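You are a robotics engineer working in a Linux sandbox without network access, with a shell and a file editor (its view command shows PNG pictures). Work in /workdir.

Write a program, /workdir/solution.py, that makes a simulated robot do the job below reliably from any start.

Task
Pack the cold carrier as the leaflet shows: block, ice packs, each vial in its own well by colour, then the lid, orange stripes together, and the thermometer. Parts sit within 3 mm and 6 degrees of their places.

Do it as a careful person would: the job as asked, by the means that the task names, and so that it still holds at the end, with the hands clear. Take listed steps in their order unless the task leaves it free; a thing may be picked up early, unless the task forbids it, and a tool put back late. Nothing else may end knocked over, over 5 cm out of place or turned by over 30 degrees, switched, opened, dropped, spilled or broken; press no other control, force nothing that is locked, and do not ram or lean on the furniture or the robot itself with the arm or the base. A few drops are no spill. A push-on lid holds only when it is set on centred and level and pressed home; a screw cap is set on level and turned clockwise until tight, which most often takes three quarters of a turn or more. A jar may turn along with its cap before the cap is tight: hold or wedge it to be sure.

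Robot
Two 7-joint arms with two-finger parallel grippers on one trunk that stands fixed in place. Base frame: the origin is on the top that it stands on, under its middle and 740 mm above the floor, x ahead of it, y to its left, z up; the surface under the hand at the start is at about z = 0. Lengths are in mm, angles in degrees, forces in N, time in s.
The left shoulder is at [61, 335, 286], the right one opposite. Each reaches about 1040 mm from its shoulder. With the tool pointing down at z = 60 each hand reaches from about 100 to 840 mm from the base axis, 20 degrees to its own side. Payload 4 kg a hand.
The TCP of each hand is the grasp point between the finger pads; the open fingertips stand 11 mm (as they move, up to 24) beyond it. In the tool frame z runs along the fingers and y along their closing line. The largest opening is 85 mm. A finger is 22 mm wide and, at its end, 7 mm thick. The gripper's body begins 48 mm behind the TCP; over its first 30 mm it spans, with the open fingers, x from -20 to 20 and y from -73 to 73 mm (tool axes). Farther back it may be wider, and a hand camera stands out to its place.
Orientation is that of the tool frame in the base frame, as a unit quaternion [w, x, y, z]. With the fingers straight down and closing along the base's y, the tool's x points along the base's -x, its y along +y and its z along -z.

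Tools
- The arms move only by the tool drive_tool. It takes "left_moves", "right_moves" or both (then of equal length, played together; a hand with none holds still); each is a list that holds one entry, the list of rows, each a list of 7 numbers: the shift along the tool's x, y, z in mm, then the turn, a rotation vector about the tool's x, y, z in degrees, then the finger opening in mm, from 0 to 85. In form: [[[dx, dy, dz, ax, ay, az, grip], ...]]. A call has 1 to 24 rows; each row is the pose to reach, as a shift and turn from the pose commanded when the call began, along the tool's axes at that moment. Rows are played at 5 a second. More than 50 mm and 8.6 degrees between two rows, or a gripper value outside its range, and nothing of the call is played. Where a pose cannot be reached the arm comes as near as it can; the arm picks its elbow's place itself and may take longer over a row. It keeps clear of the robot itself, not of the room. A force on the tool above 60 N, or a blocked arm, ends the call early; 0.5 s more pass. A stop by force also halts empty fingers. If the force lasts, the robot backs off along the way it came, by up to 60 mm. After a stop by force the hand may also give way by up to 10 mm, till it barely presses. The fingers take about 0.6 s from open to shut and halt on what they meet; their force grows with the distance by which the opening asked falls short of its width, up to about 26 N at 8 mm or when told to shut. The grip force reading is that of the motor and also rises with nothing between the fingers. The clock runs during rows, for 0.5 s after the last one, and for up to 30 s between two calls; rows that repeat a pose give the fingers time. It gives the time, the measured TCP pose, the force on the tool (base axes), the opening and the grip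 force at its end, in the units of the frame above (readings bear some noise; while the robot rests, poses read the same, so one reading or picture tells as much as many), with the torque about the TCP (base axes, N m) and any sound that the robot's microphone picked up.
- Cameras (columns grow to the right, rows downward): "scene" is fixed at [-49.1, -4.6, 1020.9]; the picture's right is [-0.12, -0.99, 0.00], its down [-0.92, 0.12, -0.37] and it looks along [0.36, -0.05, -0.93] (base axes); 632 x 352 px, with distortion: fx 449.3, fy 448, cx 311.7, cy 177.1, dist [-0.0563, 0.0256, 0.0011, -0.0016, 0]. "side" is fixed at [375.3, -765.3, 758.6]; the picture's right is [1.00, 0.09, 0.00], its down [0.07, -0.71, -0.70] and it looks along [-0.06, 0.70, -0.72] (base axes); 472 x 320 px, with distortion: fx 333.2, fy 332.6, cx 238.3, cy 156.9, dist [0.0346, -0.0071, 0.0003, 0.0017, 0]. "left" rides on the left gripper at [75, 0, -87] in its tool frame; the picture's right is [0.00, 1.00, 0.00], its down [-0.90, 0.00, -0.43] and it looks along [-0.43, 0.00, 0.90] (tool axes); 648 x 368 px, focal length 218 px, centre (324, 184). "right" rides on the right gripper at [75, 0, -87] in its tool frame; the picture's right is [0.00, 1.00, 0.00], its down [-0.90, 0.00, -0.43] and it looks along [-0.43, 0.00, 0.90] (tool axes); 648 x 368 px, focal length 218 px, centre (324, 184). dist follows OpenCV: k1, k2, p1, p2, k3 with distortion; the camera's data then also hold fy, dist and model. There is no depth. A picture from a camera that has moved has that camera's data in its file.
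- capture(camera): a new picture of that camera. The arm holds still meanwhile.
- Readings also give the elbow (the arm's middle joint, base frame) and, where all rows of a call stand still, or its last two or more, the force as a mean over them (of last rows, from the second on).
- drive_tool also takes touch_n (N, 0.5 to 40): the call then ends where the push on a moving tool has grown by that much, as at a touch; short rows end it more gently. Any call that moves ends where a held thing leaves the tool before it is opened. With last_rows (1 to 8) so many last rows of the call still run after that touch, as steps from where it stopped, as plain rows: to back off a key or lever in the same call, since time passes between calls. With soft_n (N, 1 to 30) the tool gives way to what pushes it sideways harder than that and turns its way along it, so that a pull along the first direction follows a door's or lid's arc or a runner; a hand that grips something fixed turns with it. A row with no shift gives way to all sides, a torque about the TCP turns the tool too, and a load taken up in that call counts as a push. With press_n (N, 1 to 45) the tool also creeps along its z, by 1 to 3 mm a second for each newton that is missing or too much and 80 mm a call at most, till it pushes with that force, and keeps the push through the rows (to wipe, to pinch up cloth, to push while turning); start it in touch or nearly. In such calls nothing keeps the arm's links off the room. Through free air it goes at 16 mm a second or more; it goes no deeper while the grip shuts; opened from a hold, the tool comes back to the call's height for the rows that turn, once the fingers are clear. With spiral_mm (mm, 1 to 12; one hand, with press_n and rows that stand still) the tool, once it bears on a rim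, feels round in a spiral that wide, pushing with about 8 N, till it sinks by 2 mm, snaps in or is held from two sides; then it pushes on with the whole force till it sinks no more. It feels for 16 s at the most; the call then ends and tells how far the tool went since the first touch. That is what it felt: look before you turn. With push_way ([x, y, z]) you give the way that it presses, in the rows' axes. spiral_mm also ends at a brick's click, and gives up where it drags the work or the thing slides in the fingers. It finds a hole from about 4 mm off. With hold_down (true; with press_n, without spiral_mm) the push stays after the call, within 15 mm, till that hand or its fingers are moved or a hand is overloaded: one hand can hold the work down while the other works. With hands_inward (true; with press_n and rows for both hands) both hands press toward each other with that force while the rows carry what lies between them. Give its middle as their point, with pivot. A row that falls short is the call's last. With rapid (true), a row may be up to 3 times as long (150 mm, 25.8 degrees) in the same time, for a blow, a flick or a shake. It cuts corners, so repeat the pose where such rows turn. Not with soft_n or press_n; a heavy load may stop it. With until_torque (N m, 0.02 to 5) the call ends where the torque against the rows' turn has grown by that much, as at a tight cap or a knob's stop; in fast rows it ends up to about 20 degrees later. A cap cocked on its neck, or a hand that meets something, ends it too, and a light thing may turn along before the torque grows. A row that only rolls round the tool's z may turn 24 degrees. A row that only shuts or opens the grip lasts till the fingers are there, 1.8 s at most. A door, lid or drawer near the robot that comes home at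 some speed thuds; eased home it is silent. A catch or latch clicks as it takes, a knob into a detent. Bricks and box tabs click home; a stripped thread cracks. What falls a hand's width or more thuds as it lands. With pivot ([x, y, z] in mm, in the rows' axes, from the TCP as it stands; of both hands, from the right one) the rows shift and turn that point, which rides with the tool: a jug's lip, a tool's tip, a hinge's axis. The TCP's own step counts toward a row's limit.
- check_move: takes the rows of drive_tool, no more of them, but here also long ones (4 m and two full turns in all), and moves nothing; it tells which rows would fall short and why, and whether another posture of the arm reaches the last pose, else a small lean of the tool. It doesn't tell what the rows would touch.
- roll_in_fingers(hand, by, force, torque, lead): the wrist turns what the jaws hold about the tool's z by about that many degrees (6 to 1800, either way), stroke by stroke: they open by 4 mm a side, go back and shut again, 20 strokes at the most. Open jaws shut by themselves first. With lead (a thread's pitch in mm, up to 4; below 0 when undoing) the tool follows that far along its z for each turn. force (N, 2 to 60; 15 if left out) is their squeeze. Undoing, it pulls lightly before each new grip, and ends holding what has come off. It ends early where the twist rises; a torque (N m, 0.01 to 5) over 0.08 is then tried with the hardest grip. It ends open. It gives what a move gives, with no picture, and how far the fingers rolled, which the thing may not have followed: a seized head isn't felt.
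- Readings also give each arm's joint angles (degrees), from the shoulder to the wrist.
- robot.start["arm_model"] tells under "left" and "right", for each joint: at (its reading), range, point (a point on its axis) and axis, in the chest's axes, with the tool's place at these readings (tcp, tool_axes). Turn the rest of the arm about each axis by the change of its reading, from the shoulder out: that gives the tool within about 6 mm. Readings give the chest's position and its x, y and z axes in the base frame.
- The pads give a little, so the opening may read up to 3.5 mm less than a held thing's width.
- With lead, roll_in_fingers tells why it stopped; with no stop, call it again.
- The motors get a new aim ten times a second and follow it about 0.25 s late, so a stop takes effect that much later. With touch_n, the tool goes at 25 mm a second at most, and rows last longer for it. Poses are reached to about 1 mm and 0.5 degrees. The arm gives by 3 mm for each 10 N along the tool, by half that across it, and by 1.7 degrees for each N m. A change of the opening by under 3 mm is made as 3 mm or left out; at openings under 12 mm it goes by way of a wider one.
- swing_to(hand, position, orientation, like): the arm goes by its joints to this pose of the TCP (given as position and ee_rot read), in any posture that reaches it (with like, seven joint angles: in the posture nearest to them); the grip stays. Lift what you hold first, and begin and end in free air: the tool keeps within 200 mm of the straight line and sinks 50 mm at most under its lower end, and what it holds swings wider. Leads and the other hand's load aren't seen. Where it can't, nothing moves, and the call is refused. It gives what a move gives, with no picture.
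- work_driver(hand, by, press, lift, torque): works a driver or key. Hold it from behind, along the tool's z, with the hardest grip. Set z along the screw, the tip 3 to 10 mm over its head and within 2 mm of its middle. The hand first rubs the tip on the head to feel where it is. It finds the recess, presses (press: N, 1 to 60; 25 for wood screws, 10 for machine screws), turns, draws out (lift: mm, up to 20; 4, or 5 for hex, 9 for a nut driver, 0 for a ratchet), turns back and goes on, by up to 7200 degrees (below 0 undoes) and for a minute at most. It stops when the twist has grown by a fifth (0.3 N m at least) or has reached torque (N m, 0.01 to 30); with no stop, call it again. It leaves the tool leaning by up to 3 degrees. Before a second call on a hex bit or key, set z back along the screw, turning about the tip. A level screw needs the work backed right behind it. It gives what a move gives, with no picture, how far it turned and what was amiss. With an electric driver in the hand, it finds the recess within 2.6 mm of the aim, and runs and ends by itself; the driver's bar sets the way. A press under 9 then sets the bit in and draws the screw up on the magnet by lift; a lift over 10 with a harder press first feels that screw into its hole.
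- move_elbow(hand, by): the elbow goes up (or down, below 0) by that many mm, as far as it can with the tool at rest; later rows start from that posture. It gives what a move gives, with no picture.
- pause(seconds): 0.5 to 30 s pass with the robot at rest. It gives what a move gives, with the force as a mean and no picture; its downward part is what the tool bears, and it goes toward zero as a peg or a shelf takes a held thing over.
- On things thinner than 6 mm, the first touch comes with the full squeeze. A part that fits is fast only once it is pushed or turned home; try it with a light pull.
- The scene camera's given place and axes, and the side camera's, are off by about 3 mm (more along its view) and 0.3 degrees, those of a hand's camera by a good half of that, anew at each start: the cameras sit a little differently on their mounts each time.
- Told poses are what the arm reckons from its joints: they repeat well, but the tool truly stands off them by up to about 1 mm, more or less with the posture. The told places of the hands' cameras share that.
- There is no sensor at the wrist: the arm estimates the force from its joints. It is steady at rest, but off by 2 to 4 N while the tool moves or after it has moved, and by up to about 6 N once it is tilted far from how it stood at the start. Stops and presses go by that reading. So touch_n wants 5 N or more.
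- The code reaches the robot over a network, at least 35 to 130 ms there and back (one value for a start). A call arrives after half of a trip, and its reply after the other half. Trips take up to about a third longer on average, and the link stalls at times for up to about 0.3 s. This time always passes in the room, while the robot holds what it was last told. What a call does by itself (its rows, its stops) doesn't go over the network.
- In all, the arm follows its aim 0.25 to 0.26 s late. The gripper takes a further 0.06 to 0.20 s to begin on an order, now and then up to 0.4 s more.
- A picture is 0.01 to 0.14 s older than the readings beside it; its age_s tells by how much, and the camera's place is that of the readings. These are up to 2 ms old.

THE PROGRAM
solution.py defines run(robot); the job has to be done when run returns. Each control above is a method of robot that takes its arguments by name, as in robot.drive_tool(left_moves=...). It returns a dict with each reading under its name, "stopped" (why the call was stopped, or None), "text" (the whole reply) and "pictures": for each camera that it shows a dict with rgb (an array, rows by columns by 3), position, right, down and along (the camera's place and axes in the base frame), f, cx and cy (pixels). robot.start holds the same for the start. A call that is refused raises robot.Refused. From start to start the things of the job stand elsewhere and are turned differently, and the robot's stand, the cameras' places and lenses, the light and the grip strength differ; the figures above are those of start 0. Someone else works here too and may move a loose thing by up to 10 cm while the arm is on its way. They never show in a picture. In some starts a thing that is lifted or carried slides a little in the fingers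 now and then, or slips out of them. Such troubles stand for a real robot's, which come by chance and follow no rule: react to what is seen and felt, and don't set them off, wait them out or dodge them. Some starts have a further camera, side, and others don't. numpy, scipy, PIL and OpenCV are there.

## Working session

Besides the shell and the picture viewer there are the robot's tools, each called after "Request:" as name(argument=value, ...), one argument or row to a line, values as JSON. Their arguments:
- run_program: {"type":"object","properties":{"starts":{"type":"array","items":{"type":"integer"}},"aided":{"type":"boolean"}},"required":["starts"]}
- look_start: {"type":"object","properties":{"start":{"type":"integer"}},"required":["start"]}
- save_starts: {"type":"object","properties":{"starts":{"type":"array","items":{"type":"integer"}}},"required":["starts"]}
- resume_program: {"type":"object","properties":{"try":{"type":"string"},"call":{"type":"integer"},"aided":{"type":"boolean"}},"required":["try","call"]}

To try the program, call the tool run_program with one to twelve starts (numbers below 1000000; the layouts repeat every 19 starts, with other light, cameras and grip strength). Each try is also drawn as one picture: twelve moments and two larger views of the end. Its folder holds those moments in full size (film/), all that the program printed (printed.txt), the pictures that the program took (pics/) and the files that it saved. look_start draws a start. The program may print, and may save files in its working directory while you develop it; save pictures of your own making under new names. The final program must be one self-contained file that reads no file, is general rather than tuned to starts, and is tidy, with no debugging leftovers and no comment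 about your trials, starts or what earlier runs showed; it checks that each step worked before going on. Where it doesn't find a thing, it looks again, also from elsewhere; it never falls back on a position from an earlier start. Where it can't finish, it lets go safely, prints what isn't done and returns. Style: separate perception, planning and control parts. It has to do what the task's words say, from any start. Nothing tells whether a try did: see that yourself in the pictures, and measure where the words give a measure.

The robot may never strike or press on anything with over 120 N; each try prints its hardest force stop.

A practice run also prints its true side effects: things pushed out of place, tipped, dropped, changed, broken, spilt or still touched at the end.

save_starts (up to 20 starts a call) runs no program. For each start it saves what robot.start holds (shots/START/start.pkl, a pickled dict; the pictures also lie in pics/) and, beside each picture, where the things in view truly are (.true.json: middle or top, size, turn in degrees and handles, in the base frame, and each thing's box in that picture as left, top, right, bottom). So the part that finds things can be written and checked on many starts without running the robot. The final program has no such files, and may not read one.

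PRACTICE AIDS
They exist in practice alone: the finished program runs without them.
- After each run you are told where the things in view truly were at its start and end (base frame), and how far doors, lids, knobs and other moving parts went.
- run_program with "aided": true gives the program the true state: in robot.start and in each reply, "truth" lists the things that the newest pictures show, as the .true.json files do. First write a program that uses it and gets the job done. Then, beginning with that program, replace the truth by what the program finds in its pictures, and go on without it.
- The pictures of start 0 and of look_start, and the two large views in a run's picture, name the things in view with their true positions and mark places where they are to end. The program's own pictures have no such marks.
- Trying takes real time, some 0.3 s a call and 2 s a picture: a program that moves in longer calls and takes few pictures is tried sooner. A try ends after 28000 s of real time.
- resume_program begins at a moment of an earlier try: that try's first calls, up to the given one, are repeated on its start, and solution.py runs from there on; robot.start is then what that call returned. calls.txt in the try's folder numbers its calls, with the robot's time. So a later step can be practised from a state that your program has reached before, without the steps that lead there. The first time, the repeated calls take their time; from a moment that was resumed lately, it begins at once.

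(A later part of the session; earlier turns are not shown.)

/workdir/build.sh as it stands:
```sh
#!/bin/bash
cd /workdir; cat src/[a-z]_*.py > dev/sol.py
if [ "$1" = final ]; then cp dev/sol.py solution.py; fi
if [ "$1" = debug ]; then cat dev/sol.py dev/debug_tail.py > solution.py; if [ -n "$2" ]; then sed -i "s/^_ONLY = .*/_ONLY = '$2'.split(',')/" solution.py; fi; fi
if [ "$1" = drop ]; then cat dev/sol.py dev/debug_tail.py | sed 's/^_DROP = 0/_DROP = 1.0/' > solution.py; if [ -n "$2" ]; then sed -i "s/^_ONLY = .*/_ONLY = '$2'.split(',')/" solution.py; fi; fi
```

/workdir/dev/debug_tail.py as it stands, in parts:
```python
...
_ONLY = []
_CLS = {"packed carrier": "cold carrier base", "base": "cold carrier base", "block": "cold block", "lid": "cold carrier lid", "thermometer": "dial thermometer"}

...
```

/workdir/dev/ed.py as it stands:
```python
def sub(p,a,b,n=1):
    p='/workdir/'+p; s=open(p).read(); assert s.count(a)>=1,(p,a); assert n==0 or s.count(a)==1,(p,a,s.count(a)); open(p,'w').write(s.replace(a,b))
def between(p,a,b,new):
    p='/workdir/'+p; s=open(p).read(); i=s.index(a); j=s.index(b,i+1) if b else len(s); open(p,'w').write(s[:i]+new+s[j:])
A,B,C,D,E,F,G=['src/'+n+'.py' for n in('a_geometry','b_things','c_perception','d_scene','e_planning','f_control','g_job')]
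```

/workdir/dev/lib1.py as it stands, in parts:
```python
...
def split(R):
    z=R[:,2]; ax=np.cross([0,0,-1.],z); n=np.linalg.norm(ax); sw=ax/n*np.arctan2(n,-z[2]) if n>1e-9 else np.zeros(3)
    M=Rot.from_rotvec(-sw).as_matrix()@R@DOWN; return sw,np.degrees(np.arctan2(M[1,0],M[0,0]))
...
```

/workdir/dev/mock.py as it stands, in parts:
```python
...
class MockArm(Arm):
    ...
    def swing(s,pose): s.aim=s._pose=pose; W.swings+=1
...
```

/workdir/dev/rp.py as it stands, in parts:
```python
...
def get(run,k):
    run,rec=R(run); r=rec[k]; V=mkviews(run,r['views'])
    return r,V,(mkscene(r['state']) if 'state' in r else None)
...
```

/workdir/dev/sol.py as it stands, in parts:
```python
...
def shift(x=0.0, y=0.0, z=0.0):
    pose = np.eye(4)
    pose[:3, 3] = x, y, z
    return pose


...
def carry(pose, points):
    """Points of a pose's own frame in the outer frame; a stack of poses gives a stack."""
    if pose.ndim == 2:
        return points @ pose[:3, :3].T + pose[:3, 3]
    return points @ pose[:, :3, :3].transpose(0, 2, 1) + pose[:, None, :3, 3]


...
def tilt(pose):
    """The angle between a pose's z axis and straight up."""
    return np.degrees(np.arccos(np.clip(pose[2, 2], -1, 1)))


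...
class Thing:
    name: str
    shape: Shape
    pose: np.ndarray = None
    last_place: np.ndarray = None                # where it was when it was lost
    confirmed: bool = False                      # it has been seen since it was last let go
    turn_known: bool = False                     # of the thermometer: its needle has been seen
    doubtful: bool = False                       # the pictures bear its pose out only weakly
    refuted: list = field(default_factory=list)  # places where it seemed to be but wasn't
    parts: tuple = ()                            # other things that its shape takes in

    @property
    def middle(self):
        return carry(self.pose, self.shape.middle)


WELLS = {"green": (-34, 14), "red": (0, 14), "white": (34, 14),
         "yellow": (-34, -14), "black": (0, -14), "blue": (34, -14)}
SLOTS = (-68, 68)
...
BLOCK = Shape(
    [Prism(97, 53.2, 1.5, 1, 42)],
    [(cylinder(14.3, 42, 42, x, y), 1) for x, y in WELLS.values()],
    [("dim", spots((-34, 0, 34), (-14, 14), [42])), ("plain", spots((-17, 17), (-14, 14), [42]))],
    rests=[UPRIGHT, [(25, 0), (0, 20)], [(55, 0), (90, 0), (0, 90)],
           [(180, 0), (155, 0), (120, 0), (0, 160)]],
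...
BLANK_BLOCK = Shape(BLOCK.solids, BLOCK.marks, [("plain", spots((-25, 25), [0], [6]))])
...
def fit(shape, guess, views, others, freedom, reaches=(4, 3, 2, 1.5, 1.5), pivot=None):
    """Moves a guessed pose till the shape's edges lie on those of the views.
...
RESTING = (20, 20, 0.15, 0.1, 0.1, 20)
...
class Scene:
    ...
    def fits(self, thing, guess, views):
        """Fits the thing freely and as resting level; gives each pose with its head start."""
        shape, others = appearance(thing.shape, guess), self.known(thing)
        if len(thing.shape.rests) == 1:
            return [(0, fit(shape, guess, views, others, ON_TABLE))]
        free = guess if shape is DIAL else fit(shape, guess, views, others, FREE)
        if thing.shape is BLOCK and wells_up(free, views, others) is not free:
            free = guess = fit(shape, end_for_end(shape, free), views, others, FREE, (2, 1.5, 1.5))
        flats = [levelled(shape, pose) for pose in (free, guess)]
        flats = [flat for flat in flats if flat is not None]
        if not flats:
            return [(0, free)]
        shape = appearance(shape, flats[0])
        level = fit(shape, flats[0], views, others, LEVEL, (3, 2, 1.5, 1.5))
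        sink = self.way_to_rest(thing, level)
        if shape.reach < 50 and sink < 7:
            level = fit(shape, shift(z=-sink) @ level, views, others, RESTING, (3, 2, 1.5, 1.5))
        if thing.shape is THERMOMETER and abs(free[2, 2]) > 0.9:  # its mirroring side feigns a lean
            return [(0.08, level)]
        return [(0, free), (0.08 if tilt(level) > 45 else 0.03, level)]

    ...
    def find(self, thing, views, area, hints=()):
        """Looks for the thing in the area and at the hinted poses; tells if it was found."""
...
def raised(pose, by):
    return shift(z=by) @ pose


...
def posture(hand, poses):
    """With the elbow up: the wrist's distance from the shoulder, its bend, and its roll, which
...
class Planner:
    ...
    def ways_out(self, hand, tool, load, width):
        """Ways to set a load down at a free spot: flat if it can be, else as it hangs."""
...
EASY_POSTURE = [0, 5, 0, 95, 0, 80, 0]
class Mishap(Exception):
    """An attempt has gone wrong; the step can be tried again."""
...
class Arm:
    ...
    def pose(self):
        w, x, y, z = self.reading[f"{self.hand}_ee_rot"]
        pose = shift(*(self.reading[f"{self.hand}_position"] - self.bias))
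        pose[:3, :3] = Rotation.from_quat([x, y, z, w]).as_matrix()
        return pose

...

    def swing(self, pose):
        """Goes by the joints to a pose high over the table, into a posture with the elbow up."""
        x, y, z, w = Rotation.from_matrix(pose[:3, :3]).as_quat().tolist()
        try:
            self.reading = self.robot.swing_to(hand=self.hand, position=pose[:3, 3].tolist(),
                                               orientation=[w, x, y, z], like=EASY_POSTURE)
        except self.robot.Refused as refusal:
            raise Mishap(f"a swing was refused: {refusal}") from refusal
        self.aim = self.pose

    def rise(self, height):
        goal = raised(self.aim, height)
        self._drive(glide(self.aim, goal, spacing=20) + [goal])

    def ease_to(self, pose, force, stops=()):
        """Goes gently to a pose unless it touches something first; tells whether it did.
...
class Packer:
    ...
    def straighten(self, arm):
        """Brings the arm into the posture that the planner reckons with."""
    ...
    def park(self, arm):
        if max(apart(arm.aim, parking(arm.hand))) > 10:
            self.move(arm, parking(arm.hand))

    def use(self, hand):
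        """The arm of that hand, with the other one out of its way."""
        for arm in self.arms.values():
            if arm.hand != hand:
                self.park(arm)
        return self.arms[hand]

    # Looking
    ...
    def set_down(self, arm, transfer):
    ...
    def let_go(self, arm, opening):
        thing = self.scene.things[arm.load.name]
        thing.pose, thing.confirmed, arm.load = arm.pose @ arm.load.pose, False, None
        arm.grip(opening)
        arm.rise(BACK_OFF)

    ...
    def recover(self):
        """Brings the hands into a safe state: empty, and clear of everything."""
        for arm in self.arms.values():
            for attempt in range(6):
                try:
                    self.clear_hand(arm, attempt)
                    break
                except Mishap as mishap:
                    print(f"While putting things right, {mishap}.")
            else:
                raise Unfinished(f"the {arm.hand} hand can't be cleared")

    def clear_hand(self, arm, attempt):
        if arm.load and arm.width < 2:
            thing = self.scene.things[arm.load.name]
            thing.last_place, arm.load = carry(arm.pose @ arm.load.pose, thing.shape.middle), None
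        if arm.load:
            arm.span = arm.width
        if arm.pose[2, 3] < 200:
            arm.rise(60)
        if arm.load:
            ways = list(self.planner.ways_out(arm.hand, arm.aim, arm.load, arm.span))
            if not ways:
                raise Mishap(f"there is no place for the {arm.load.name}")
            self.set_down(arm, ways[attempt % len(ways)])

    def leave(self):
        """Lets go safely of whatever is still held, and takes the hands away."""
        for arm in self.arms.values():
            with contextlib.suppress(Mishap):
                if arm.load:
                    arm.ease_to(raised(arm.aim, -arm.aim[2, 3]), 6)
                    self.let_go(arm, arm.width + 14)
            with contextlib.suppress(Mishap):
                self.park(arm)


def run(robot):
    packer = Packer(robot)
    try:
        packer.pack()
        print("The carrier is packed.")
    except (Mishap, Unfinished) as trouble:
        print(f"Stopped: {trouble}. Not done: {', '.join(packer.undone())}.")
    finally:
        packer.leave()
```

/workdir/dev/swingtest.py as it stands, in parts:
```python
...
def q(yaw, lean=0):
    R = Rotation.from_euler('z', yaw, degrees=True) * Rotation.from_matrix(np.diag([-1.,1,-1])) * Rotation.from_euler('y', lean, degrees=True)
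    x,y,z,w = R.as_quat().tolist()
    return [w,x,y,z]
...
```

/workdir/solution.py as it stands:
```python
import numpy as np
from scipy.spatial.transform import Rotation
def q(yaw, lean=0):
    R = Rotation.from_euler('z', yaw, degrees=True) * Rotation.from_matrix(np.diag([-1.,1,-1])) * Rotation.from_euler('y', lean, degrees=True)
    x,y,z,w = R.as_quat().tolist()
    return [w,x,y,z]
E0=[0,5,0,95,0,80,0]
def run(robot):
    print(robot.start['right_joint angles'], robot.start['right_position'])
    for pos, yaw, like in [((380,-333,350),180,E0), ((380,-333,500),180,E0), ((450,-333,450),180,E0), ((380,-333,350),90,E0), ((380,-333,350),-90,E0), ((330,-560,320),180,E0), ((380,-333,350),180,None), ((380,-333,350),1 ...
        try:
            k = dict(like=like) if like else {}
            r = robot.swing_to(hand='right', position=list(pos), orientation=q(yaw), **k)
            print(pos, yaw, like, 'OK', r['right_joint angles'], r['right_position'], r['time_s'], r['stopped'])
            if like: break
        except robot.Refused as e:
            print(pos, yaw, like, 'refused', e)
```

```bash
cd /workdir; export OMP_NUM_THREADS=1 OPENBLAS_NUM_THREADS=1; cat > dev/e1.py <<'E'
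from ed import *
sub(D,'''        if shape.reach < 50 and sink < 7:
            level = fit(shape, shift(z=-sink) @ level, views, others, RESTING, (3, 2, 1.5, 1.5))
''','''        if sink < (7 if shape.reach < 50 else 14 if shape is BLANK_BLOCK else -np.inf):
            level = fit(shape, shift(z=-sink) @ level, views, others, RESTING, (3, 2, 1.5, 1.5))
        if shape is BLANK_BLOCK and np.abs(free[2, :3]).max() > 0.99:
            return [(0.08, level)]
''')
E
cd dev; python3 e1.py; cd ..; ./build.sh; cat > dev/t1.py <<'E'
from rp import *
import re
for f in sorted(glob.glob('/workdir/runs/04[0-5]*/log.txt')):
  run=f.split('/')[-2]
  ks=[(int(m.group(1)),m.group(0)) for m in re.finditer(r'find\[(\d+)\] block .*true t(\d+).*',open(f).read()) if int(m.group(2))>20]
  for k,l in ks:
    try: r,V,S=get(run,k)
    except Exception as e: print(run,k,'skip',repr(e)[:50]); continue
    th=S.things['block']
    t=time.time(); ok=S.find(th,V,r['area'],r['hints'])
    sc,p=max(S.rated,key=lambda q:q[0])
    if ok: p=th.pose
    tr=[t for t in r['truth'] if t['name']=='cold block']
    print(run,k,ok,'%.2f t%.0f'%(sc,tilt(p)),tr and (np.round(carry(p,BLOCK.middle)-tr[0]['centre'],1),tr[0].get('tilt')),'| was',l[l.index('block')+6:][:12],l[l.index(' t',20):][:7],l[l.index('err'):][:20],flush=True)
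E
cd dev; python3 t1.py
```

```text
041_start209 6 True 0.58 t163 (array([-0.3,  0.7, -3.5]), 155) | was ok 0.38/0.34  t99.6  err(222.2,776.3,20.3
041_start209 16 False 0.23 t90 (array([269.5, 720.8,  -3.4]), 155) | was NOT FOUND 0.  t90.0  err(275.7,806.2,-5.5
041_start209 17 False 0.23 t180 (array([279.7, 731.7,  -8.5]), 155) | was NOT FOUND 0.  t90.1  err(291.6,881.2,-3.0
041_start209 18 True 0.69 t153 (array([ 0. ,  0.3, -0.6]), 155) | was ok 0.35/0.32  t26.7  err(0.1,0.4,-0.4) tr
041_start209 19 True 0.60 t152 (array([-0.2, -0.3,  0.5]), 155) | was ok 0.40/0.38  t27.4  err(0.0,-0.3,0.9) tr
041_start209 20 False 0.28 t180 (array([ 155.4, -153. ,   -8.5]), 155) | was NOT FOUND 0.  t90.1  err(108.4,-170.2,10.
041_start209 21 False 0.26 t180 (array([ 234.6, -458.6,   12.2]), 155) | was ok 0.52/0.35  t99.3  err(227.3,805.7,-4.4
041_start209 22 False 0.31 t180 (array([248.5, 744.8,  -8.5]), 155) | was ok 0.39/0.03  t180.0 err(193.5,893.4,-4.4
041_start209 23 False 0.03 t180 (array([193.6, 892.3,  -8.5]), 155) | was NOT FOUND 0.  t90.1  err(202.5,970.3,0.2)
043_start209 6 True 0.59 t162 (array([-0.1,  0.6, -3.3]), 155) | was ok 0.59/0.28  t162.3 err(-0.1,0.6,-3.3) t
043_start209 16 True 0.66 t157 (array([ 0.4, -0.1,  0.1]), 155) | was ok 0.66/0.21  t156.7 err(0.4,-0.1,0.1) tr
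043_start209 17 True 0.51 t160 (array([ 0.4, -0.4, -0.8]), 159) | was ok 0.51/0.31  t159.9 err(0.4,-0.4,-0.8) t
045_start305 17 True 0.36 t166 (array([ 0.4, -1.2, -0.7]), 90) | was ok 0.39/0.36  t180.0 err(-7.0,2.1,2.1) tr
045_start305 18 True 0.55 t90 (array([ 0.4, -0.6, -0.4]), 90) | was ok 0.46/0.42  t180.0 err(-4.9,1.7,3.5) tr
045_start305 19 True 0.52 t90 (array([ 0.3, -0.5, -0.5]), 90) | was ok 0.45/0.41  t180.0 err(-5.3,1.6,4.0) tr
045_start305 20 True 0.52 t90 (array([ 1.6,  0.7, -0.5]), 90) | was ok 0.47/0.26  t180.0 err(7.3,-1.2,5.3) tr
045_start305 21 True 0.67 t90 (array([-0.6,  1. , -0.4]), 90) | was ok 0.50/0.34  t180.0 err(4.7,-2.3,4.4) tr
045_start305 22 True 0.69 t90 (array([-1. ,  0.9, -0.4]), 90) | was ok 0.48/0.29  t180.0 err(4.4,-2.0,3.9) tr
045_start305 23 True 0.51 t90 (array([ 1.5,  0.4, -0.4]), 90) | was ok 0.44/0.32  t176.5 err(6.2,-2.5,5.3) tr
045_start305 24 True 0.50 t90 (array([ 1.5,  0.6, -0.4]), 90) | was ok 0.44/0.26  t174.3 err(5.7,-1.5,5.0) tr
045_start305 25 True 0.49 t90 (array([ 1. ,  0.4, -0.4]), 90) | was ok 0.49/0.39  t90.0  err(1.0,0.4,-0.2) tr
045_start305 26 True 0.47 t90 (array([ 1.3, -0.4, -0.5]), 90) | was ok 0.51/0.26  t90.0  err(0.2,-0.1,-2.8) t
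```

```bash
cd /workdir; export OMP_NUM_THREADS=1 OPENBLAS_NUM_THREADS=1; cat > dev/e1.py <<'E'
from ed import *
sub(D,'''        if sink < (7 if shape.reach < 50 else 14 if shape is BLANK_BLOCK else -np.inf):
''','''        if (shape.reach < 50 and sink < 7) or (shape is BLANK_BLOCK and sink < 14):
''')
sub(F,'''    @property
    def opening(self):''','''    @property
    def flipped(self):
        """Whether the wrist is bent the other way than the planner reckons with."""
        return self.reading[f"{self.hand}_joint angles"][5] < -60

    @property
    def opening(self):''')
between(F,'    def swing(self, pose):','    def rise(','''    def swing(self, pose):
        """Goes by the joints to a pose high over the table, if it can into an easy posture."""
        x, y, z, w = Rotation.from_matrix(pose[:3, :3]).as_quat().tolist()
        for wish in ({"like": EASY_POSTURE}, {}):
            with contextlib.suppress(self.robot.Refused):
                self.reading = self.robot.swing_to(hand=self.hand, position=pose[:3, 3].tolist(),
                                                   orientation=[w, x, y, z], **wish)
                self.aim = self.pose
                return
        raise Mishap(f"the {self.hand} arm can't swing to {pose[:3, 3].round()}")

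''')
sub(G,'''        """The arm of that hand, with the other one out of its way."""
        for arm in self.arms.values():
            if arm.hand != hand:
                self.park(arm)
        return self.arms[hand]
''','''        """The arm of that hand in a handy posture, with the other one out of its way."""
        for arm in self.arms.values():
            if arm.hand != hand:
                self.park(arm)
        if self.arms[hand].flipped:
            self.straighten(self.arms[hand])
        return self.arms[hand]
''')
between(G,'''        if arm.load:
            ways = list(''','''def run(robot)''','''        if arm.load:
            ways = list(self.planner.ways_out(arm.hand, arm.aim, arm.load, arm.span))
            if ways and attempt < 5:
                self.set_down(arm, ways[attempt % len(ways)])
            else:
                self.lower_on_the_spot(arm)

    def lower_on_the_spot(self, arm):
        arm.ease_to(raised(arm.aim, -arm.aim[2, 3]), 6)
        self.let_go(arm, arm.width + 14)

    def leave(self):
        """Lets go safely of whatever is still held, and takes the hands away."""
        for arm in self.arms.values():
            with contextlib.suppress(Mishap):
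                if arm.load:
                    self.lower_on_the_spot(arm)
            with contextlib.suppress(Mishap):
                self.park(arm)


''')
sub(G,'for attempt in range(6):\n                try:','for attempt in range(7):\n                try:')
E
cd dev; python3 e1.py; cd ..; ./build.sh; grep -n "joint\|swing" dev/mock.py | head; sed -n 1,30p src/a_geometry.py
```

```text
26:    def swing(s,pose): s.aim=s._pose=pose; W.swings+=1
92:    W.true=load_scene(s); W.notes=[]; W.odd=[]; W.calls=W.rows=W.pics=W.swings=0; W.since=0
107:    print(s,s%19,'seed',seed,res,'calls',W.calls,'rows',W.rows,'pics',W.pics,'swings',W.swings-2,'%.0fs'%(time.time()-t))
"""Packs the cold carrier as its leaflet shows.

Lengths are in mm, angles in degrees, poses are 4 x 4 matrices in the base frame. After some
geometry and the things of the job come the three parts: perception, planning and control.
"""
import collections
import contextlib
import copy
import functools
import heapq
import itertools
from dataclasses import dataclass, field

import cv2
import numpy as np
from numpy.linalg import inv, norm
from scipy.ndimage import median_filter
from scipy.optimize import least_squares
from scipy.spatial.transform import Rotation

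# ======================================================================================
# Geometry
# ======================================================================================


def shift(x=0.0, y=0.0, z=0.0):
    pose = np.eye(4)
    pose[:3, 3] = x, y, z
    return pose
```

```bash
cd /workdir; export OMP_NUM_THREADS=1 OPENBLAS_NUM_THREADS=1; sed -n 1,40p dev/mock.py | cut -c1-170
```

```text
"""Kinematic dry run of the real Packer with perfect perception. mock.py [-v] [-d SEED..] starts"""
import sys; sys.path.insert(0,'/workdir/dev')
import pickle, time, sol
from sol import *
from p1 import load_scene, desc
VERB=False
class W: pass
class FakeView:
    def __init__(s,camera): s.camera=camera; s.eye=camera[:3,3]
    def from_tool(s,t): return s
    def past(s,l): return s
    def sees(s,p):
        c=carry(inv(s.camera),p); return c[2]>20 and abs(c[0]/c[2])<1.4 and -0.8<c[1]/c[2]<0.6 and c[2]<520
def say(*a):
    if VERB: print('   ',*a)
def note(*a): W.notes.append(' '.join(map(str,a))); say('NOTE',*a)
def rest_z(name,pose):
    T=W.true.things[name]; skin=carry(pose,T.shape.skin); keep=T.pose; T.pose=None
    g=W.true.ground(skin,T); T.pose=keep
    return (skin[:,2]-g).min()
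class MockArm(Arm):
    def __init__(s,robot,hand):
        s.hand=hand; s.aim=s._pose=tool_pose((440,np.sign(SHOULDERS[hand][1])*330,310),0 if False else 100); s.order=85; s._w=85; s.load=None; s.span=0; s.lens=np.eye(4);
    pose=property(lambda s:s._pose); width=property(lambda s:s._w)
    def can_follow(s,path): return can_pass(s.hand,[s.aim]+path)
    def swing(s,pose): s.aim=s._pose=pose; W.swings+=1
    def _drive(s,poses,**o):
        W.calls+=1; W.rows+=len(poses); assert len(poses)<=24,len(poses)
        for a,b in zip([s.aim]+poses,poses):
            d,an=apart(a,b); assert d<50 and an<8.6,(d,an)
        if not can_pass(s.hand,[s.aim]+poses): note('unreachable',desc(poses[-1]))
        s.reading={'stopped':None}; end=poses[-1]
        if s.held and 'touch_n' in o:
            n,rel=s.held; p=end@rel; seat=W.true.seat(n); T=W.true.things[n]
            m=carry(p,T.shape.middle); ms=carry(seat,T.shape.middle)
            gap=m[2]-ms[2] if norm((m-ms)[:2])<3 else rest_z(n,p)
            if gap<0: end=raised(end,-gap); s.reading={'stopped':'touch'}; poses=[q for q in poses if q[2,3]>end[2,3]]+[end]
        obs=[t for t in W.true.known() if not(s.held and t.name==s.held[0])]
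        g=clearance(poses,max(s._w,10),obs+[STAND])
        if g<-2.0: note('hand hits %.1f'%g,desc(end))
```

```bash
cd /workdir; export OMP_NUM_THREADS=1 OPENBLAS_NUM_THREADS=1; sed -i 's/    pose=property(lambda s:s._pose); width=property(lambda s:s._w)/    pose=property(lambda s:s._pose); width=property(lambda s:s._w); flipped=False/' dev/mock.py; cd dev; timeout 400 python3 mock.py "[0]" "59 62 66 70" 2>&1 | tail; cd ..; ./build.sh drop
```

```text
Traceback (most recent call last):
  File "/workdir/dev/mock.py", line 113, in <module>
    for s in eval(a[1]): trial(s,seed)
             ~~~~^^^^^^
  File "<string>", line 1
    59 62 66 70
       ^^
SyntaxError: invalid syntax
```

```bash
cd /workdir; export OMP_NUM_THREADS=1 OPENBLAS_NUM_THREADS=1; cd dev; timeout 500 python3 mock.py "[0]" "[59,62,66,70]" 2>&1 | tail
```

```text
59 2 seed 0 ok calls 224 rows 1526 pics 83 swings 0 25s
62 5 seed 0 ok calls 200 rows 1294 pics 77 swings 0 7s
66 9 seed 0 ok calls 231 rows 1660 pics 82 swings 0 19s
70 13 seed 0 ok calls 206 rows 1352 pics 80 swings 0 6s
```

Request:
run_program(
  starts=[308,309,310,311],
  aided=true,
)

```text
start 308: the program ran to its end; ended at 1145 s after 769 calls; force stops 0; side effects: none; picture: runs/047_start308/film.png
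truly, at the start (base frame, mm): cold carrier base middle [325.0, -77.0, 26.0], turned -4.0 degrees; cold block middle [396.0, -228.0, 37.0], turned 110.0 degrees; cold carrier lid middle [399.0, 201.0, 63.0], turned 1.0 degrees; frozen vial middle [297.0, -290.0, 29.0], turned -78.0 degrees; frozen vial middle [313.0, -363.0, 29.0], turned -78.0 degrees; frozen vial middle [328.0, -437.0, 29.0], turned -78.0 degrees; frozen vial middle [233.0, -304.0, 29.0], turned -78.0 degrees; frozen vial middle [249.0, -377.0, 29.0], turned -78.0 degrees; frozen vial middle [193.0, -444.0, 25.0], turned -61.0 degrees; ice pack middle [250.0, 219.0, 37.0], turned -90.0 degrees; ice pack middle [249.0, 119.0, 37.0], turned -90.0 degrees; dial thermometer middle [426.0, -416.0, 28.0], turned -78.0 degrees; cold carrier leaflet middle [594.0, -100.0, 133.0], turned -90.0 degrees; vial board middle [337.0, -358.0, 19.0], turned -78.0 degrees; ice pack board middle [330.0, 169.0, 8.0], turned -90.0 degrees
truly, at the end (base frame, mm): cold carrier base middle [325.0, -78.0, 26.0], turned -4.0 degrees; cold block middle [326.0, -77.0, 45.0], turned 176.0 degrees; cold carrier lid middle [326.0, -77.0, 89.0], turned -4.0 degrees; frozen vial middle [325.0, -91.0, 65.0], turned -40.0 degrees; frozen vial middle [359.0, -94.0, 65.0], turned 20.0 degrees; frozen vial middle [293.0, -61.0, 65.0], turned -32.0 degrees; frozen vial middle [327.0, -63.0, 65.0], turned -40.0 degrees; frozen vial middle [361.0, -65.0, 65.0], turned -42.0 degrees; frozen vial middle [291.0, -89.0, 65.0], turned -101.0 degrees; ice pack middle [392.0, -83.0, 49.0], turned 177.0 degrees; ice pack middle [257.0, -73.0, 49.0], turned -4.0 degrees; dial thermometer middle [384.0, -46.0, 102.0], turned -4.0 degrees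; teal t-shirt middle [354.0, 430.0, 49.0], its own corners (two of the hem, then the upper outer ends) [[363.0, 337.0, 10.0], [335.0, 440.0, 7.0], [484.0, 349.0, 17.0], [294.0, 362.0, 6.0]], the middle of its top edge [386.0, 539.0, 10.0], 12% lying open; laundry basket middle [377.0, 438.0, 43.0], turned 0.0 degrees; vial board middle [337.0, -358.0, 19.0], turned -78.0 degrees
Trying again: the block has slipped.
Trying again: the first ice pack has slipped.
Trying again: the second ice pack has slipped.
Trying again: the green vial has slipped.
Trying again: the yellow vial has slipped.
Trying again: the blue vial has slipped.
Trying again: the lid has slipped.
Trying again: the thermometer has slipped.
The carrier is packed.
calls 769 time 1145.2 cpu 236

start 309: the program ran to its end; ended at 993 s after 730 calls; force stops 0; side effects: none; picture: runs/047_start309/film.png
truly, at the start (base frame, mm): cold carrier base middle [390.0, -51.0, 26.0], turned 25.0 degrees; cold block middle [440.0, -238.0, 37.0], turned -44.0 degrees; cold carrier lid middle [448.0, 211.0, 63.0], turned -92.0 degrees; frozen vial middle [362.0, -233.0, 29.0], turned -90.0 degrees; frozen vial middle [362.0, -308.0, 29.0], turned -90.0 degrees; frozen vial middle [396.0, -479.0, 25.0], turned -11.0 degrees; frozen vial middle [297.0, -233.0, 29.0], turned -90.0 degrees; frozen vial middle [297.0, -308.0, 29.0], turned -90.0 degrees; frozen vial middle [359.0, -471.0, 25.0], turned 147.0 degrees; ice pack middle [309.0, 266.0, 37.0], turned -92.0 degrees; ice pack middle [306.0, 166.0, 37.0], turned -92.0 degrees; dial thermometer middle [462.0, -383.0, 28.0], turned -90.0 degrees; vial board middle [387.0, -308.0, 19.0], turned -90.0 degrees; ice pack board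 middle [388.0, 213.0, 8.0], turned -92.0 degrees; cold carrier leaflet middle [644.0, -50.0, 133.0], turned -90.0 degrees
truly, at the end (base frame, mm): cold carrier base middle [390.0, -51.0, 26.0], turned 26.0 degrees; cold block middle [390.0, -51.0, 45.0], turned 25.0 degrees; cold carrier lid middle [390.0, -50.0, 89.0], turned 26.0 degrees; frozen vial middle [397.0, -64.0, 65.0], turned 48.0 degrees; frozen vial middle [428.0, -49.0, 65.0], turned -62.0 degrees; frozen vial middle [354.0, -52.0, 65.0], turned 55.0 degrees; frozen vial middle [385.0, -38.0, 65.0], turned -83.0 degrees; frozen vial middle [415.0, -24.0, 65.0], turned -115.0 degrees; frozen vial middle [366.0, -79.0, 65.0], turned -146.0 degrees; ice pack middle [452.0, -21.0, 49.0], turned -155.0 degrees; ice pack middle [329.0, -81.0, 49.0], turned -155.0 degrees; dial thermometer middle [426.0, 5.0, 102.0], turned 25.0 degrees; teal t-shirt middle [404.0, 480.0, 49.0], its own corners (two of the hem, then the upper outer ends) [[413.0, 387.0, 10.0], [385.0, 490.0, 7.0], [534.0, 399.0, 17.0], [344.0, 412.0, 6.0]], the middle of its top edge [436.0, 589.0, 10.0], 12% lying open; laundry basket middle [427.0, 488.0, 43.0], turned 0.0 degrees; vial board middle [387.0, -308.0, 19.0], turned -90.0 degrees
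Trying again: the block has slipped.
Trying again: the first ice pack has slipped.
Trying again: the second ice pack has slipped.
Trying again: the red vial has slipped.
Trying again: the red vial has slipped.
While putting things right, the red vial has slipped.
Trying again: the white vial has slipped.
Trying again: the black vial has slipped.
Trying again: the lid has slipped.
Trying again: the thermometer has slipped.
The carrier is packed.
calls 730 time 992.5 cpu 209

start 310: the program ran to its end; ended at 1052 s after 825 calls; force stops 0; side effects: none; picture: runs/047_start310/film.png
truly, at the start (base frame, mm): cold carrier base middle [413.0, -72.0, 26.0], turned 5.0 degrees; cold block middle [448.0, -246.0, 37.0], turned 69.0 degrees; cold carrier lid middle [472.0, 213.0, 63.0], turned -89.0 degrees; frozen vial middle [362.0, -233.0, 29.0], turned -90.0 degrees; frozen vial middle [362.0, -308.0, 29.0], turned -90.0 degrees; frozen vial middle [362.0, -383.0, 29.0], turned -90.0 degrees; frozen vial middle [297.0, -233.0, 29.0], turned -90.0 degrees; frozen vial middle [297.0, -308.0, 29.0], turned -90.0 degrees; frozen vial middle [320.0, -448.0, 25.0], turned -157.0 degrees; ice pack middle [302.0, 257.0, 37.0], turned -89.0 degrees; ice pack middle [304.0, 157.0, 37.0], turned -89.0 degrees; dial thermometer middle [462.0, -383.0, 28.0], turned -90.0 degrees; vial board middle [387.0, -308.0, 19.0], turned -90.0 degrees; cold carrier leaflet middle [646.0, -33.0, 133.0], turned -90.0 degrees; ice pack board middle [383.0, 208.0, 8.0], turned -89.0 degrees
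truly, at the end (base frame, mm): cold carrier base middle [413.0, -72.0, 26.0], turned 5.0 degrees; cold block middle [413.0, -72.0, 45.0], turned 5.0 degrees; cold carrier lid middle [472.0, 213.0, 63.0], turned -89.0 degrees; frozen vial middle [362.0, -233.0, 29.0], turned -90.0 degrees; frozen vial middle [362.0, -308.0, 29.0], turned -90.0 degrees; frozen vial middle [362.0, -383.0, 29.0], turned -90.0 degrees; frozen vial middle [297.0, -233.0, 29.0], turned -90.0 degrees; frozen vial middle [297.0, -308.0, 29.0], turned -90.0 degrees; frozen vial middle [320.0, -448.0, 25.0], turned -157.0 degrees; ice pack middle [345.0, -78.0, 49.0], turned 5.0 degrees; ice pack middle [460.0, -260.0, 49.0], turned -180.0 degrees; dial thermometer middle [462.0, -383.0, 28.0], turned -90.0 degrees; teal t-shirt middle [404.0, 480.0, 49.0], its own corners (two of the hem, then the upper outer ends) [[413.0, 387.0, 10.0], [385.0, 490.0, 7.0], [534.0, 399.0, 17.0], [344.0, 412.0, 6.0]], the middle of its top edge [436.0, 589.0, 10.0], 12% lying open; laundry basket middle [427.0, 488.0, 43.0], turned 0.0 degrees; vial board middle [387.0, -308.0, 19.0], turned -90.0 degrees
Trying again: the block has slipped.
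Trying again: the first ice pack has slipped.
Trying again: the second ice pack has slipped.
Trying again: the second ice pack has slipped.
Trying again: the fingers didn't close on the second ice pack.
Trying again: the fingers didn't close on the second ice pack.
Trying again: the second ice pack has been overlooked.
Trying again: the fingers didn't close on the second ice pack.
Trying again: the second ice pack has been overlooked.
Trying again: the second ice pack doesn't find its hole.
Stopped: the second ice pack won't go in. Not done: second ice pack, green vial, red vial, white vial, yellow vial, black vial, blue vial, lid, thermometer.
calls 825 time 1052.4 cpu 167

start 311: the program ran to its end; ended at 905 s after 743 calls; force stops 0; side effects: none; picture: runs/047_start311/film.png
truly, at the start (base frame, mm): cold carrier base middle [433.0, -50.0, 26.0], turned 70.0 degrees; cold block middle [348.0, -234.0, 37.0], turned 0.0 degrees; cold carrier lid middle [449.0, 216.0, 63.0], turned -89.0 degrees; frozen vial middle [313.0, -334.0, 29.0], turned 0.0 degrees; frozen vial middle [388.0, -334.0, 29.0], turned 0.0 degrees; frozen vial middle [349.0, -466.0, 25.0], turned -158.0 degrees; frozen vial middle [313.0, -399.0, 29.0], turned 0.0 degrees; frozen vial middle [388.0, -399.0, 29.0], turned 0.0 degrees; frozen vial middle [239.0, -370.0, 25.0], turned -164.0 degrees; ice pack middle [308.0, 263.0, 37.0], turned -89.0 degrees; ice pack middle [310.0, 163.0, 37.0], turned -89.0 degrees; dial thermometer middle [463.0, -234.0, 28.0], turned 0.0 degrees; vial board middle [388.0, -309.0, 19.0], turned 0.0 degrees; cold carrier leaflet middle [644.0, -50.0, 133.0], turned -90.0 degrees; ice pack board middle [389.0, 215.0, 8.0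], turned -89.0 degrees
truly, at the end (base frame, mm): cold carrier base middle [433.0, -50.0, 26.0], turned 70.0 degrees; cold block middle [433.0, -50.0, 45.0], turned 70.0 degrees; cold carrier lid middle [433.0, -49.0, 89.0], turned 70.0 degrees; frozen vial middle [446.0, -54.0, 65.0], turned 29.0 degrees; frozen vial middle [458.0, -23.0, 65.0], turned -7.0 degrees; frozen vial middle [409.0, -77.0, 65.0], turned -92.0 degrees; frozen vial middle [421.0, -45.0, 65.0], turned 37.0 degrees; frozen vial middle [432.0, -13.0, 65.0], turned 68.0 degrees; frozen vial middle [435.0, -87.0, 65.0], turned -155.0 degrees; ice pack middle [410.0, -114.0, 49.0], turned -110.0 degrees; ice pack middle [456.0, 13.0, 49.0], turned -110.0 degrees; dial thermometer middle [421.0, 16.0, 102.0], turned 69.0 degrees; teal t-shirt middle [404.0, 480.0, 49.0], its own corners (two of the hem, then the upper outer ends) [[413.0, 387.0, 10.0], [385.0, 490.0, 7.0], [534.0, 399.0, 17.0], [344.0, 412.0, 6.0]], the middle of its top edge [436.0, 589.0, 10.0], 12% lying open; laundry basket middle [427.0, 488.0, 43.0], turned 0.0 degrees; vial board middle [388.0, -309.0, 19.0], turned 0.0 degrees
Trying again: the block has slipped.
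Trying again: the first ice pack has slipped.
Trying again: the second ice pack has slipped.
Trying again: the second ice pack doesn't find its hole.
Trying again: the red vial has slipped.
Trying again: the white vial has slipped.
Trying again: the black vial has slipped.
Trying again: the lid has slipped.
Trying again: the thermometer has slipped.
The carrier is packed.
calls 743 time 905.0 cpu 156
```

```bash
cd /workdir; ls runs | tail -5; grep -n "MISHAP\|find\[.*ice\|^== \(pick\|set_down\|push\|insert\|seek\)\|FORCED\|^load" runs/047_start310/log.txt | cut -c1-200
```

```text
046_start306
047_start308
047_start309
047_start310
047_start311
28:find[7] first ice pack ok 0.66/0.66 hint 0.00 [303.5,258.1,37.5 t0.0 y-88.9] err(1.5,1.1,0.5) true t0 y-89.0  2.3s
29:find[8] second ice pack ok 0.65/0.04 hint 0.00 [304.9,158.0,37.4 t0.6 y-88.5] err(0.9,1.0,0.4) true t0 y-89.0  2.3s
43:== pick right block c18 pick(448.3,-245.8,65.3 l0 y-111) place(414.2,-70.8,73.3 l0 y-175) o76/68
48:== insert right block
49:## FORCED DROP
52:!! MISHAP the block has slipped
56:== seek block
66:== pick right block c15 pick(430.3,-202.2,65.7 l0 y-151) place(414.2,-70.8,73.3 l0 y-175) o76/68
71:== insert right block
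75:load[19] kept 0.59 slid 0.71 foot moved [ 0.2 -0.1 -1. ] turn [-0.   0.3  0. ] [414.0,-70.8,99.4 t0.5 y4.5] err(1.0,0.2,1.4) true t0 y5.0 0.1s
93:find[23] first ice pack ok 0.68/0.00 hint 0.68 [303.7,257.0,38.8 t0.4 y-89.4] err(1.7,0.0,1.8) true t0 y-89.0  0.7s
94:== pick right first ice pack c41 pick(303.5,256.8,81.5 l0 y-179) place(346.3,-77.4,91.8 l0 y-85) o40/32
99:== insert right first ice pack
100:## FORCED DROP
103:!! MISHAP the first ice pack has slipped
107:== seek first ice pack
112:find[24] first ice pack ok 0.76/0.27 hint 0.00 [156.1,-3.7,8.9 t90.0 y-96.7] err(0.1,0.3,-0.1) true t90 y110.0  2.3s
117:find[25] first ice pack ok 0.68/0.29 hint 0.68 [156.6,-4.2,8.9 t90.0 y-16.5] err(0.6,-0.2,-0.1) true t90 y110.0  0.7s
118:== pick left first ice pack c183 pick(159.3,-31.1,24.2 l35 y96) place(331.0,-78.7,76.0 l55 y-175) o78/70
123:== insert left first ice pack
128:load[26] kept 0.65 slid 0.65 foot moved [ 0.   0.1 -0.2] turn [ 0.  -0.1  0. ] [345.9,-76.8,110.9 t0.2 y4.8] err(-0.1,0.2,-0.1) true t180 y5.0 0.1s
141:find[29] first ice pack ok 0.69/0.00 hint 0.69 [345.8,-77.7,48.3 t0.0 y4.9] err(-0.2,0.3,-0.7) true t180 y5.0  0.1s
146:find[30] second ice pack ok 0.70/0.45 hint 0.70 [304.4,157.3,36.5 t0.0 y-89.1] err(0.4,0.3,-0.5) true t0 y-89.0  0.9s
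147:== pick left second ice pack c31 pick(304.4,157.3,79.2 l0 y-179) place(481.9,-66.2,91.1 l0 y95) o40/32
152:== insert left second ice pack
153:## FORCED DROP
156:!! MISHAP the second ice pack has slipped
160:== seek second ice pack
165:find[31] second ice pack ok 0.48/0.43 hint 0.00 [274.8,163.2,36.5 t0.0 y-95.5] err(-6.2,1.2,-7.5) true t90 y-96.0  1.2s
169:find[32] second ice pack ok 0.44/0.43 hint 0.44 [274.8,163.1,36.5 t0.0 y-95.8] err(-6.2,1.1,-7.5) true t90 y-96.0  0.7s
170:== pick left second ice pack c36 pick(274.8,163.1,79.2 l0 y174) place(481.9,-66.2,91.1 l0 y95) o40/32
175:== insert left second ice pack
177:!! MISHAP the second ice pack has slipped
181:== seek second ice pack
186:find[33] second ice pack ok 0.46/0.44 hint 0.00 [329.3,120.5,36.5 t0.0 y-111.9] err(-5.7,3.5,-7.5) true t90 y-112.0  1.4s
190:find[34] second ice pack ok 0.47/0.45 hint 0.47 [329.2,120.4,36.4 t0.0 y-111.8] err(-5.8,3.4,-7.6) true t90 y-112.0  0.7s
191:== pick left second ice pack c21 pick(329.2,120.4,79.2 l0 y158) place(481.9,-66.2,91.1 l0 y95) o40/32
196:== insert left second ice pack
200:load[35] kept 0.26 slid 0.26 foot moved [-0.   0.   0.1] turn [-0. -0. -0.] [481.6,-65.7,109.2 t0.2 y-175.6] err(-0.4,7.3,-7.8) true t90 y-176.0 0.1s
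212:load[37] kept 0.18 slid 0.23 foot moved [0.2 0.1 0.4] turn [-0.   0.2 -0. ] [482.4,-66.0,109.1 t0.4 y-175.4] err(0.4,7.0,-7.9) true t91 y-175.0 0.1s
224:load[39] kept 0.22 slid 0.24 foot moved [0.1 0.1 0.2] turn [-0.   0.1  0. ] [481.6,-65.8,109.2 t0.3 y-175.0] err(-0.4,7.2,-7.8) true t92 y-175.0 0.1s
239:find[42] second ice pack NOT FOUND 0.20/0.00 hint 0.20 [480.1,-69.9,72.0 t0.0 y-175.6] err(0.1,-1.9,6.0) true t130 y-175.0  0.1s
240:find[43] second ice pack ok 0.37/0.37 hint 0.20 [481.2,-79.9,78.8 t90.0 y-175.0] err(1.2,-11.9,12.8) true t130 y-175.0 DOUBT  1.5s
251:find[44] second ice pack ok 0.43/0.35 hint 0.43 [479.7,-75.2,78.8 t90.0 y-174.9] err(-0.3,-7.2,12.8) true t130 y-175.0  0.7s
255:find[45] second ice pack ok 0.40/0.35 hint 0.32 [480.3,-85.1,78.8 t90.0 y-174.6] err(0.3,-17.1,12.8) true t130 y-175.0  1.1s
256:== pick right second ice pack c126 pick(484.5,-129.2,90.0 l60 y95) place(482.2,-76.3,92.3 l30 y-85) o40/32
262:!! MISHAP the fingers didn't close on the second ice pack
269:find[46] second ice pack ok 0.36/0.31 hint 0.36 [480.5,-85.9,78.8 t90.0 y-174.8] err(0.5,-17.9,12.8) true t130 y-175.0 DOUBT  1.6s
270:== pick right second ice pack c165 pick(484.5,-130.0,89.9 l60 y95) place(482.2,-76.3,92.3 l30 y-85) o40/32
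276:!! MISHAP the fingers didn't close on the second ice pack
280:== seek second ice pack
295:find[47] second ice pack NOT FOUND 0.27/0.27 hint 0.00 [479.4,-53.3,78.8 t90.0 y1.0] err(-0.6,14.7,12.8) true t130 y-175.0  2.6s
309:find[48] second ice pack NOT FOUND 0.23/0.22 hint 0.00 [474.9,-51.4,74.8 t93.0 y1.3] err(-5.1,16.6,8.8) true t130 y-175.0  7.7s
333:find[49] second ice pack NOT FOUND 0.18/0.18 hint 0.00 [482.7,-59.2,78.8 t89.9 y3.5] err(2.7,8.8,12.8) true t130 y-175.0  8.8s
334:!! MISHAP the second ice pack has been overlooked
338:== seek second ice pack
344:find[50] second ice pack ok 0.30/0.28 hint 0.00 [481.5,-74.1,78.8 t90.0 y4.8] err(1.5,-6.1,12.8) true t130 y-175.0 DOUBT  2.4s
348:find[51] second ice pack ok 0.45/0.44 hint 0.24 [479.6,-61.9,60.6 t23.2 y4.3] err(-0.4,6.1,-5.4) true t130 y-175.0  0.5s
352:find[52] second ice pack ok 0.37/0.24 hint 0.37 [479.1,-62.4,60.9 t26.3 y3.6] err(-0.9,5.6,-5.1) true t130 y-175.0  0.5s
353:== pick right second ice pack c44 pick(478.1,-43.5,99.3 l26 y-86) place(481.2,-65.2,90.8 l0 y-85) o40/32
358:== insert right second ice pack
362:load[53] NOT SEEN 0.05 0.00
377:find[56] second ice pack ok 0.27/0.00 hint 0.27 [480.4,-67.2,73.9 t0.0 y5.1] err(-0.6,-0.2,6.9) true t125 y-175.0 DOUBT  0.1s
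378:find[57] second ice pack ok 0.43/0.35 hint 0.27 [477.3,-57.8,81.3 t55.4 y13.0] err(-3.7,9.2,14.3) true t125 y-175.0  1.1s
384:find[58] second ice pack ok 0.36/0.25 hint 0.05 [483.5,-80.7,80.7 t90.0 y-178.2] err(2.5,-13.7,13.7) true t125 y-175.0 DOUBT  1.3s
388:find[59] second ice pack ok 0.44/0.38 hint 0.44 [482.3,-80.5,73.4 t86.8 y-175.7] err(1.3,-13.5,6.4) true t125 y-175.0  0.6s
392:find[60] second ice pack ok 0.35/0.27 hint 0.26 [482.4,-74.0,80.7 t90.0 y-179.6] err(1.4,-7.0,13.7) true t125 y-175.0 DOUBT  1.2s
393:== pick right second ice pack c182 pick(482.8,-118.3,91.8 l60 y90) place(481.2,-75.2,94.3 l30 y-85) o40/32
399:!! MISHAP the fingers didn't close on the second ice pack
403:== seek second ice pack
408:find[61] second ice pack NOT FOUND 0.26/0.25 hint 0.00 [479.9,-52.2,71.9 t6.8 y178.5] err(-1.1,14.8,4.9) true t124 y-175.0  2.3s
422:find[62] second ice pack NOT FOUND 0.23/0.23 hint 0.00 [354.0,476.7,94.6 t92.1 y55.0] err(9.0,554.7,45.6) true t180 y5.0  7.8s
446:find[63] second ice pack NOT FOUND 0.15/0.13 hint 0.00 [483.6,459.1,118.9 t89.9 y2.4] err(2.6,526.1,51.9) true t124 y-175.0  9.4s
447:!! MISHAP the second ice pack has been overlooked
451:== seek second ice pack
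457:find[64] second ice pack NOT FOUND 0.26/0.24 hint 0.00 [481.1,-67.6,64.9 t7.1 y-178.6] err(0.1,-0.6,-2.1) true t124 y-175.0  2.4s
471:find[65] second ice pack ok 0.31/0.30 hint 0.00 [485.1,-79.5,80.8 t89.9 y-174.0] err(4.1,-12.5,13.8) true t124 y-175.0 DOUBT  7.2s
476:find[66] second ice pack ok 0.46/0.36 hint 0.25 [481.2,-76.8,65.8 t21.4 y-173.9] err(0.2,-9.8,-1.2) true t124 y-175.0  0.6s
480:find[67] second ice pack ok 0.33/0.32 hint 0.18 [480.0,-61.2,67.9 t4.1 y3.5] err(-1.0,5.8,0.9) true t124 y-175.0 DOUBT  1.3s
481:== pick right second ice pack c22 pick(481.0,-58.3,110.6 l4 y-86) place(480.3,-64.1,92.7 l0 y-85) o40/32
486:== insert right second ice pack
490:load[68] kept 0.21 slid 0.36 foot moved [-2.6 -0.   1.2] turn [ 0.  -2.6 -0. ] [480.3,-65.9,109.5 t3.1 y5.0] err(-0.7,4.1,-0.5) true t121 y-175.0 0.1s
505:find[71] second ice pack ok 0.41/0.00 hint 0.41 [480.9,-65.6,65.7 t15.6 y5.3] err(0.9,0.4,-2.3) true t121 y-175.0  0.1s
506:find[72] second ice pack ok 0.54/0.41 hint 0.41 [479.0,-73.3,65.2 t29.8 y4.0] err(-1.0,-7.3,-2.8) true t121 y-175.0  0.6s
511:find[73] second ice pack ok 0.54/0.32 hint 0.54 [478.8,-73.2,65.3 t30.8 y3.1] err(-1.2,-7.2,-2.7) true t121 y-175.0  0.6s
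512:== pick right second ice pack c49 pick(479.8,-51.4,102.1 l31 y-85) place(481.2,-63.4,92.8 l1 y-85) o40/32
517:== insert right second ice pack
521:load[74] kept 0.21 slid 0.23 foot moved [ 0.1 -0.1 -0.3] turn [ 0.   0.1 -0. ] [481.5,-64.0,111.1 t0.6 y4.9] err(-0.5,-5.0,-4.9) true t92 y-175.0 0.1s
533:load[76] kept 0.23 slid 0.23 foot moved [0.1 0.  0.1] turn [ 0.   0.1 -0. ] [480.7,-64.7,109.4 t1.0 y5.0] err(0.7,-4.7,-4.6) true t91 y-175.0 0.1s
545:load[78] kept 0.22 slid 0.23 foot moved [ 0.1  0.  -0. ] turn [ 0.   0.1 -0. ] [481.1,-64.3,110.0 t1.2 y5.1] err(0.1,-5.3,-5.0) true t91 y-175.0 0.1s
554:!! MISHAP the second ice pack doesn't find its hole
557:== set_down right c6 pick(480.0,-65.3,213.7 l1 y-85) place(420.1,-500.0,75.3 l0 y-135) o0/32
567:find[80] second ice pack ok 0.77/0.37 hint 0.26 [425.2,-497.1,27.9 t89.9 y135.3] err(0.2,-0.1,-0.1) true t90 y135.0  1.0s
568:== pick right second ice pack c179 pick(454.0,-467.9,62.0 l45 y-135) place(460.0,-294.0,89.1 l45 y-90) o40/32
573:== set_down right c179 pick(454.0,-467.9,62.0 l45 y-135) place(460.0,-294.0,89.1 l45 y-90) o40/32
```

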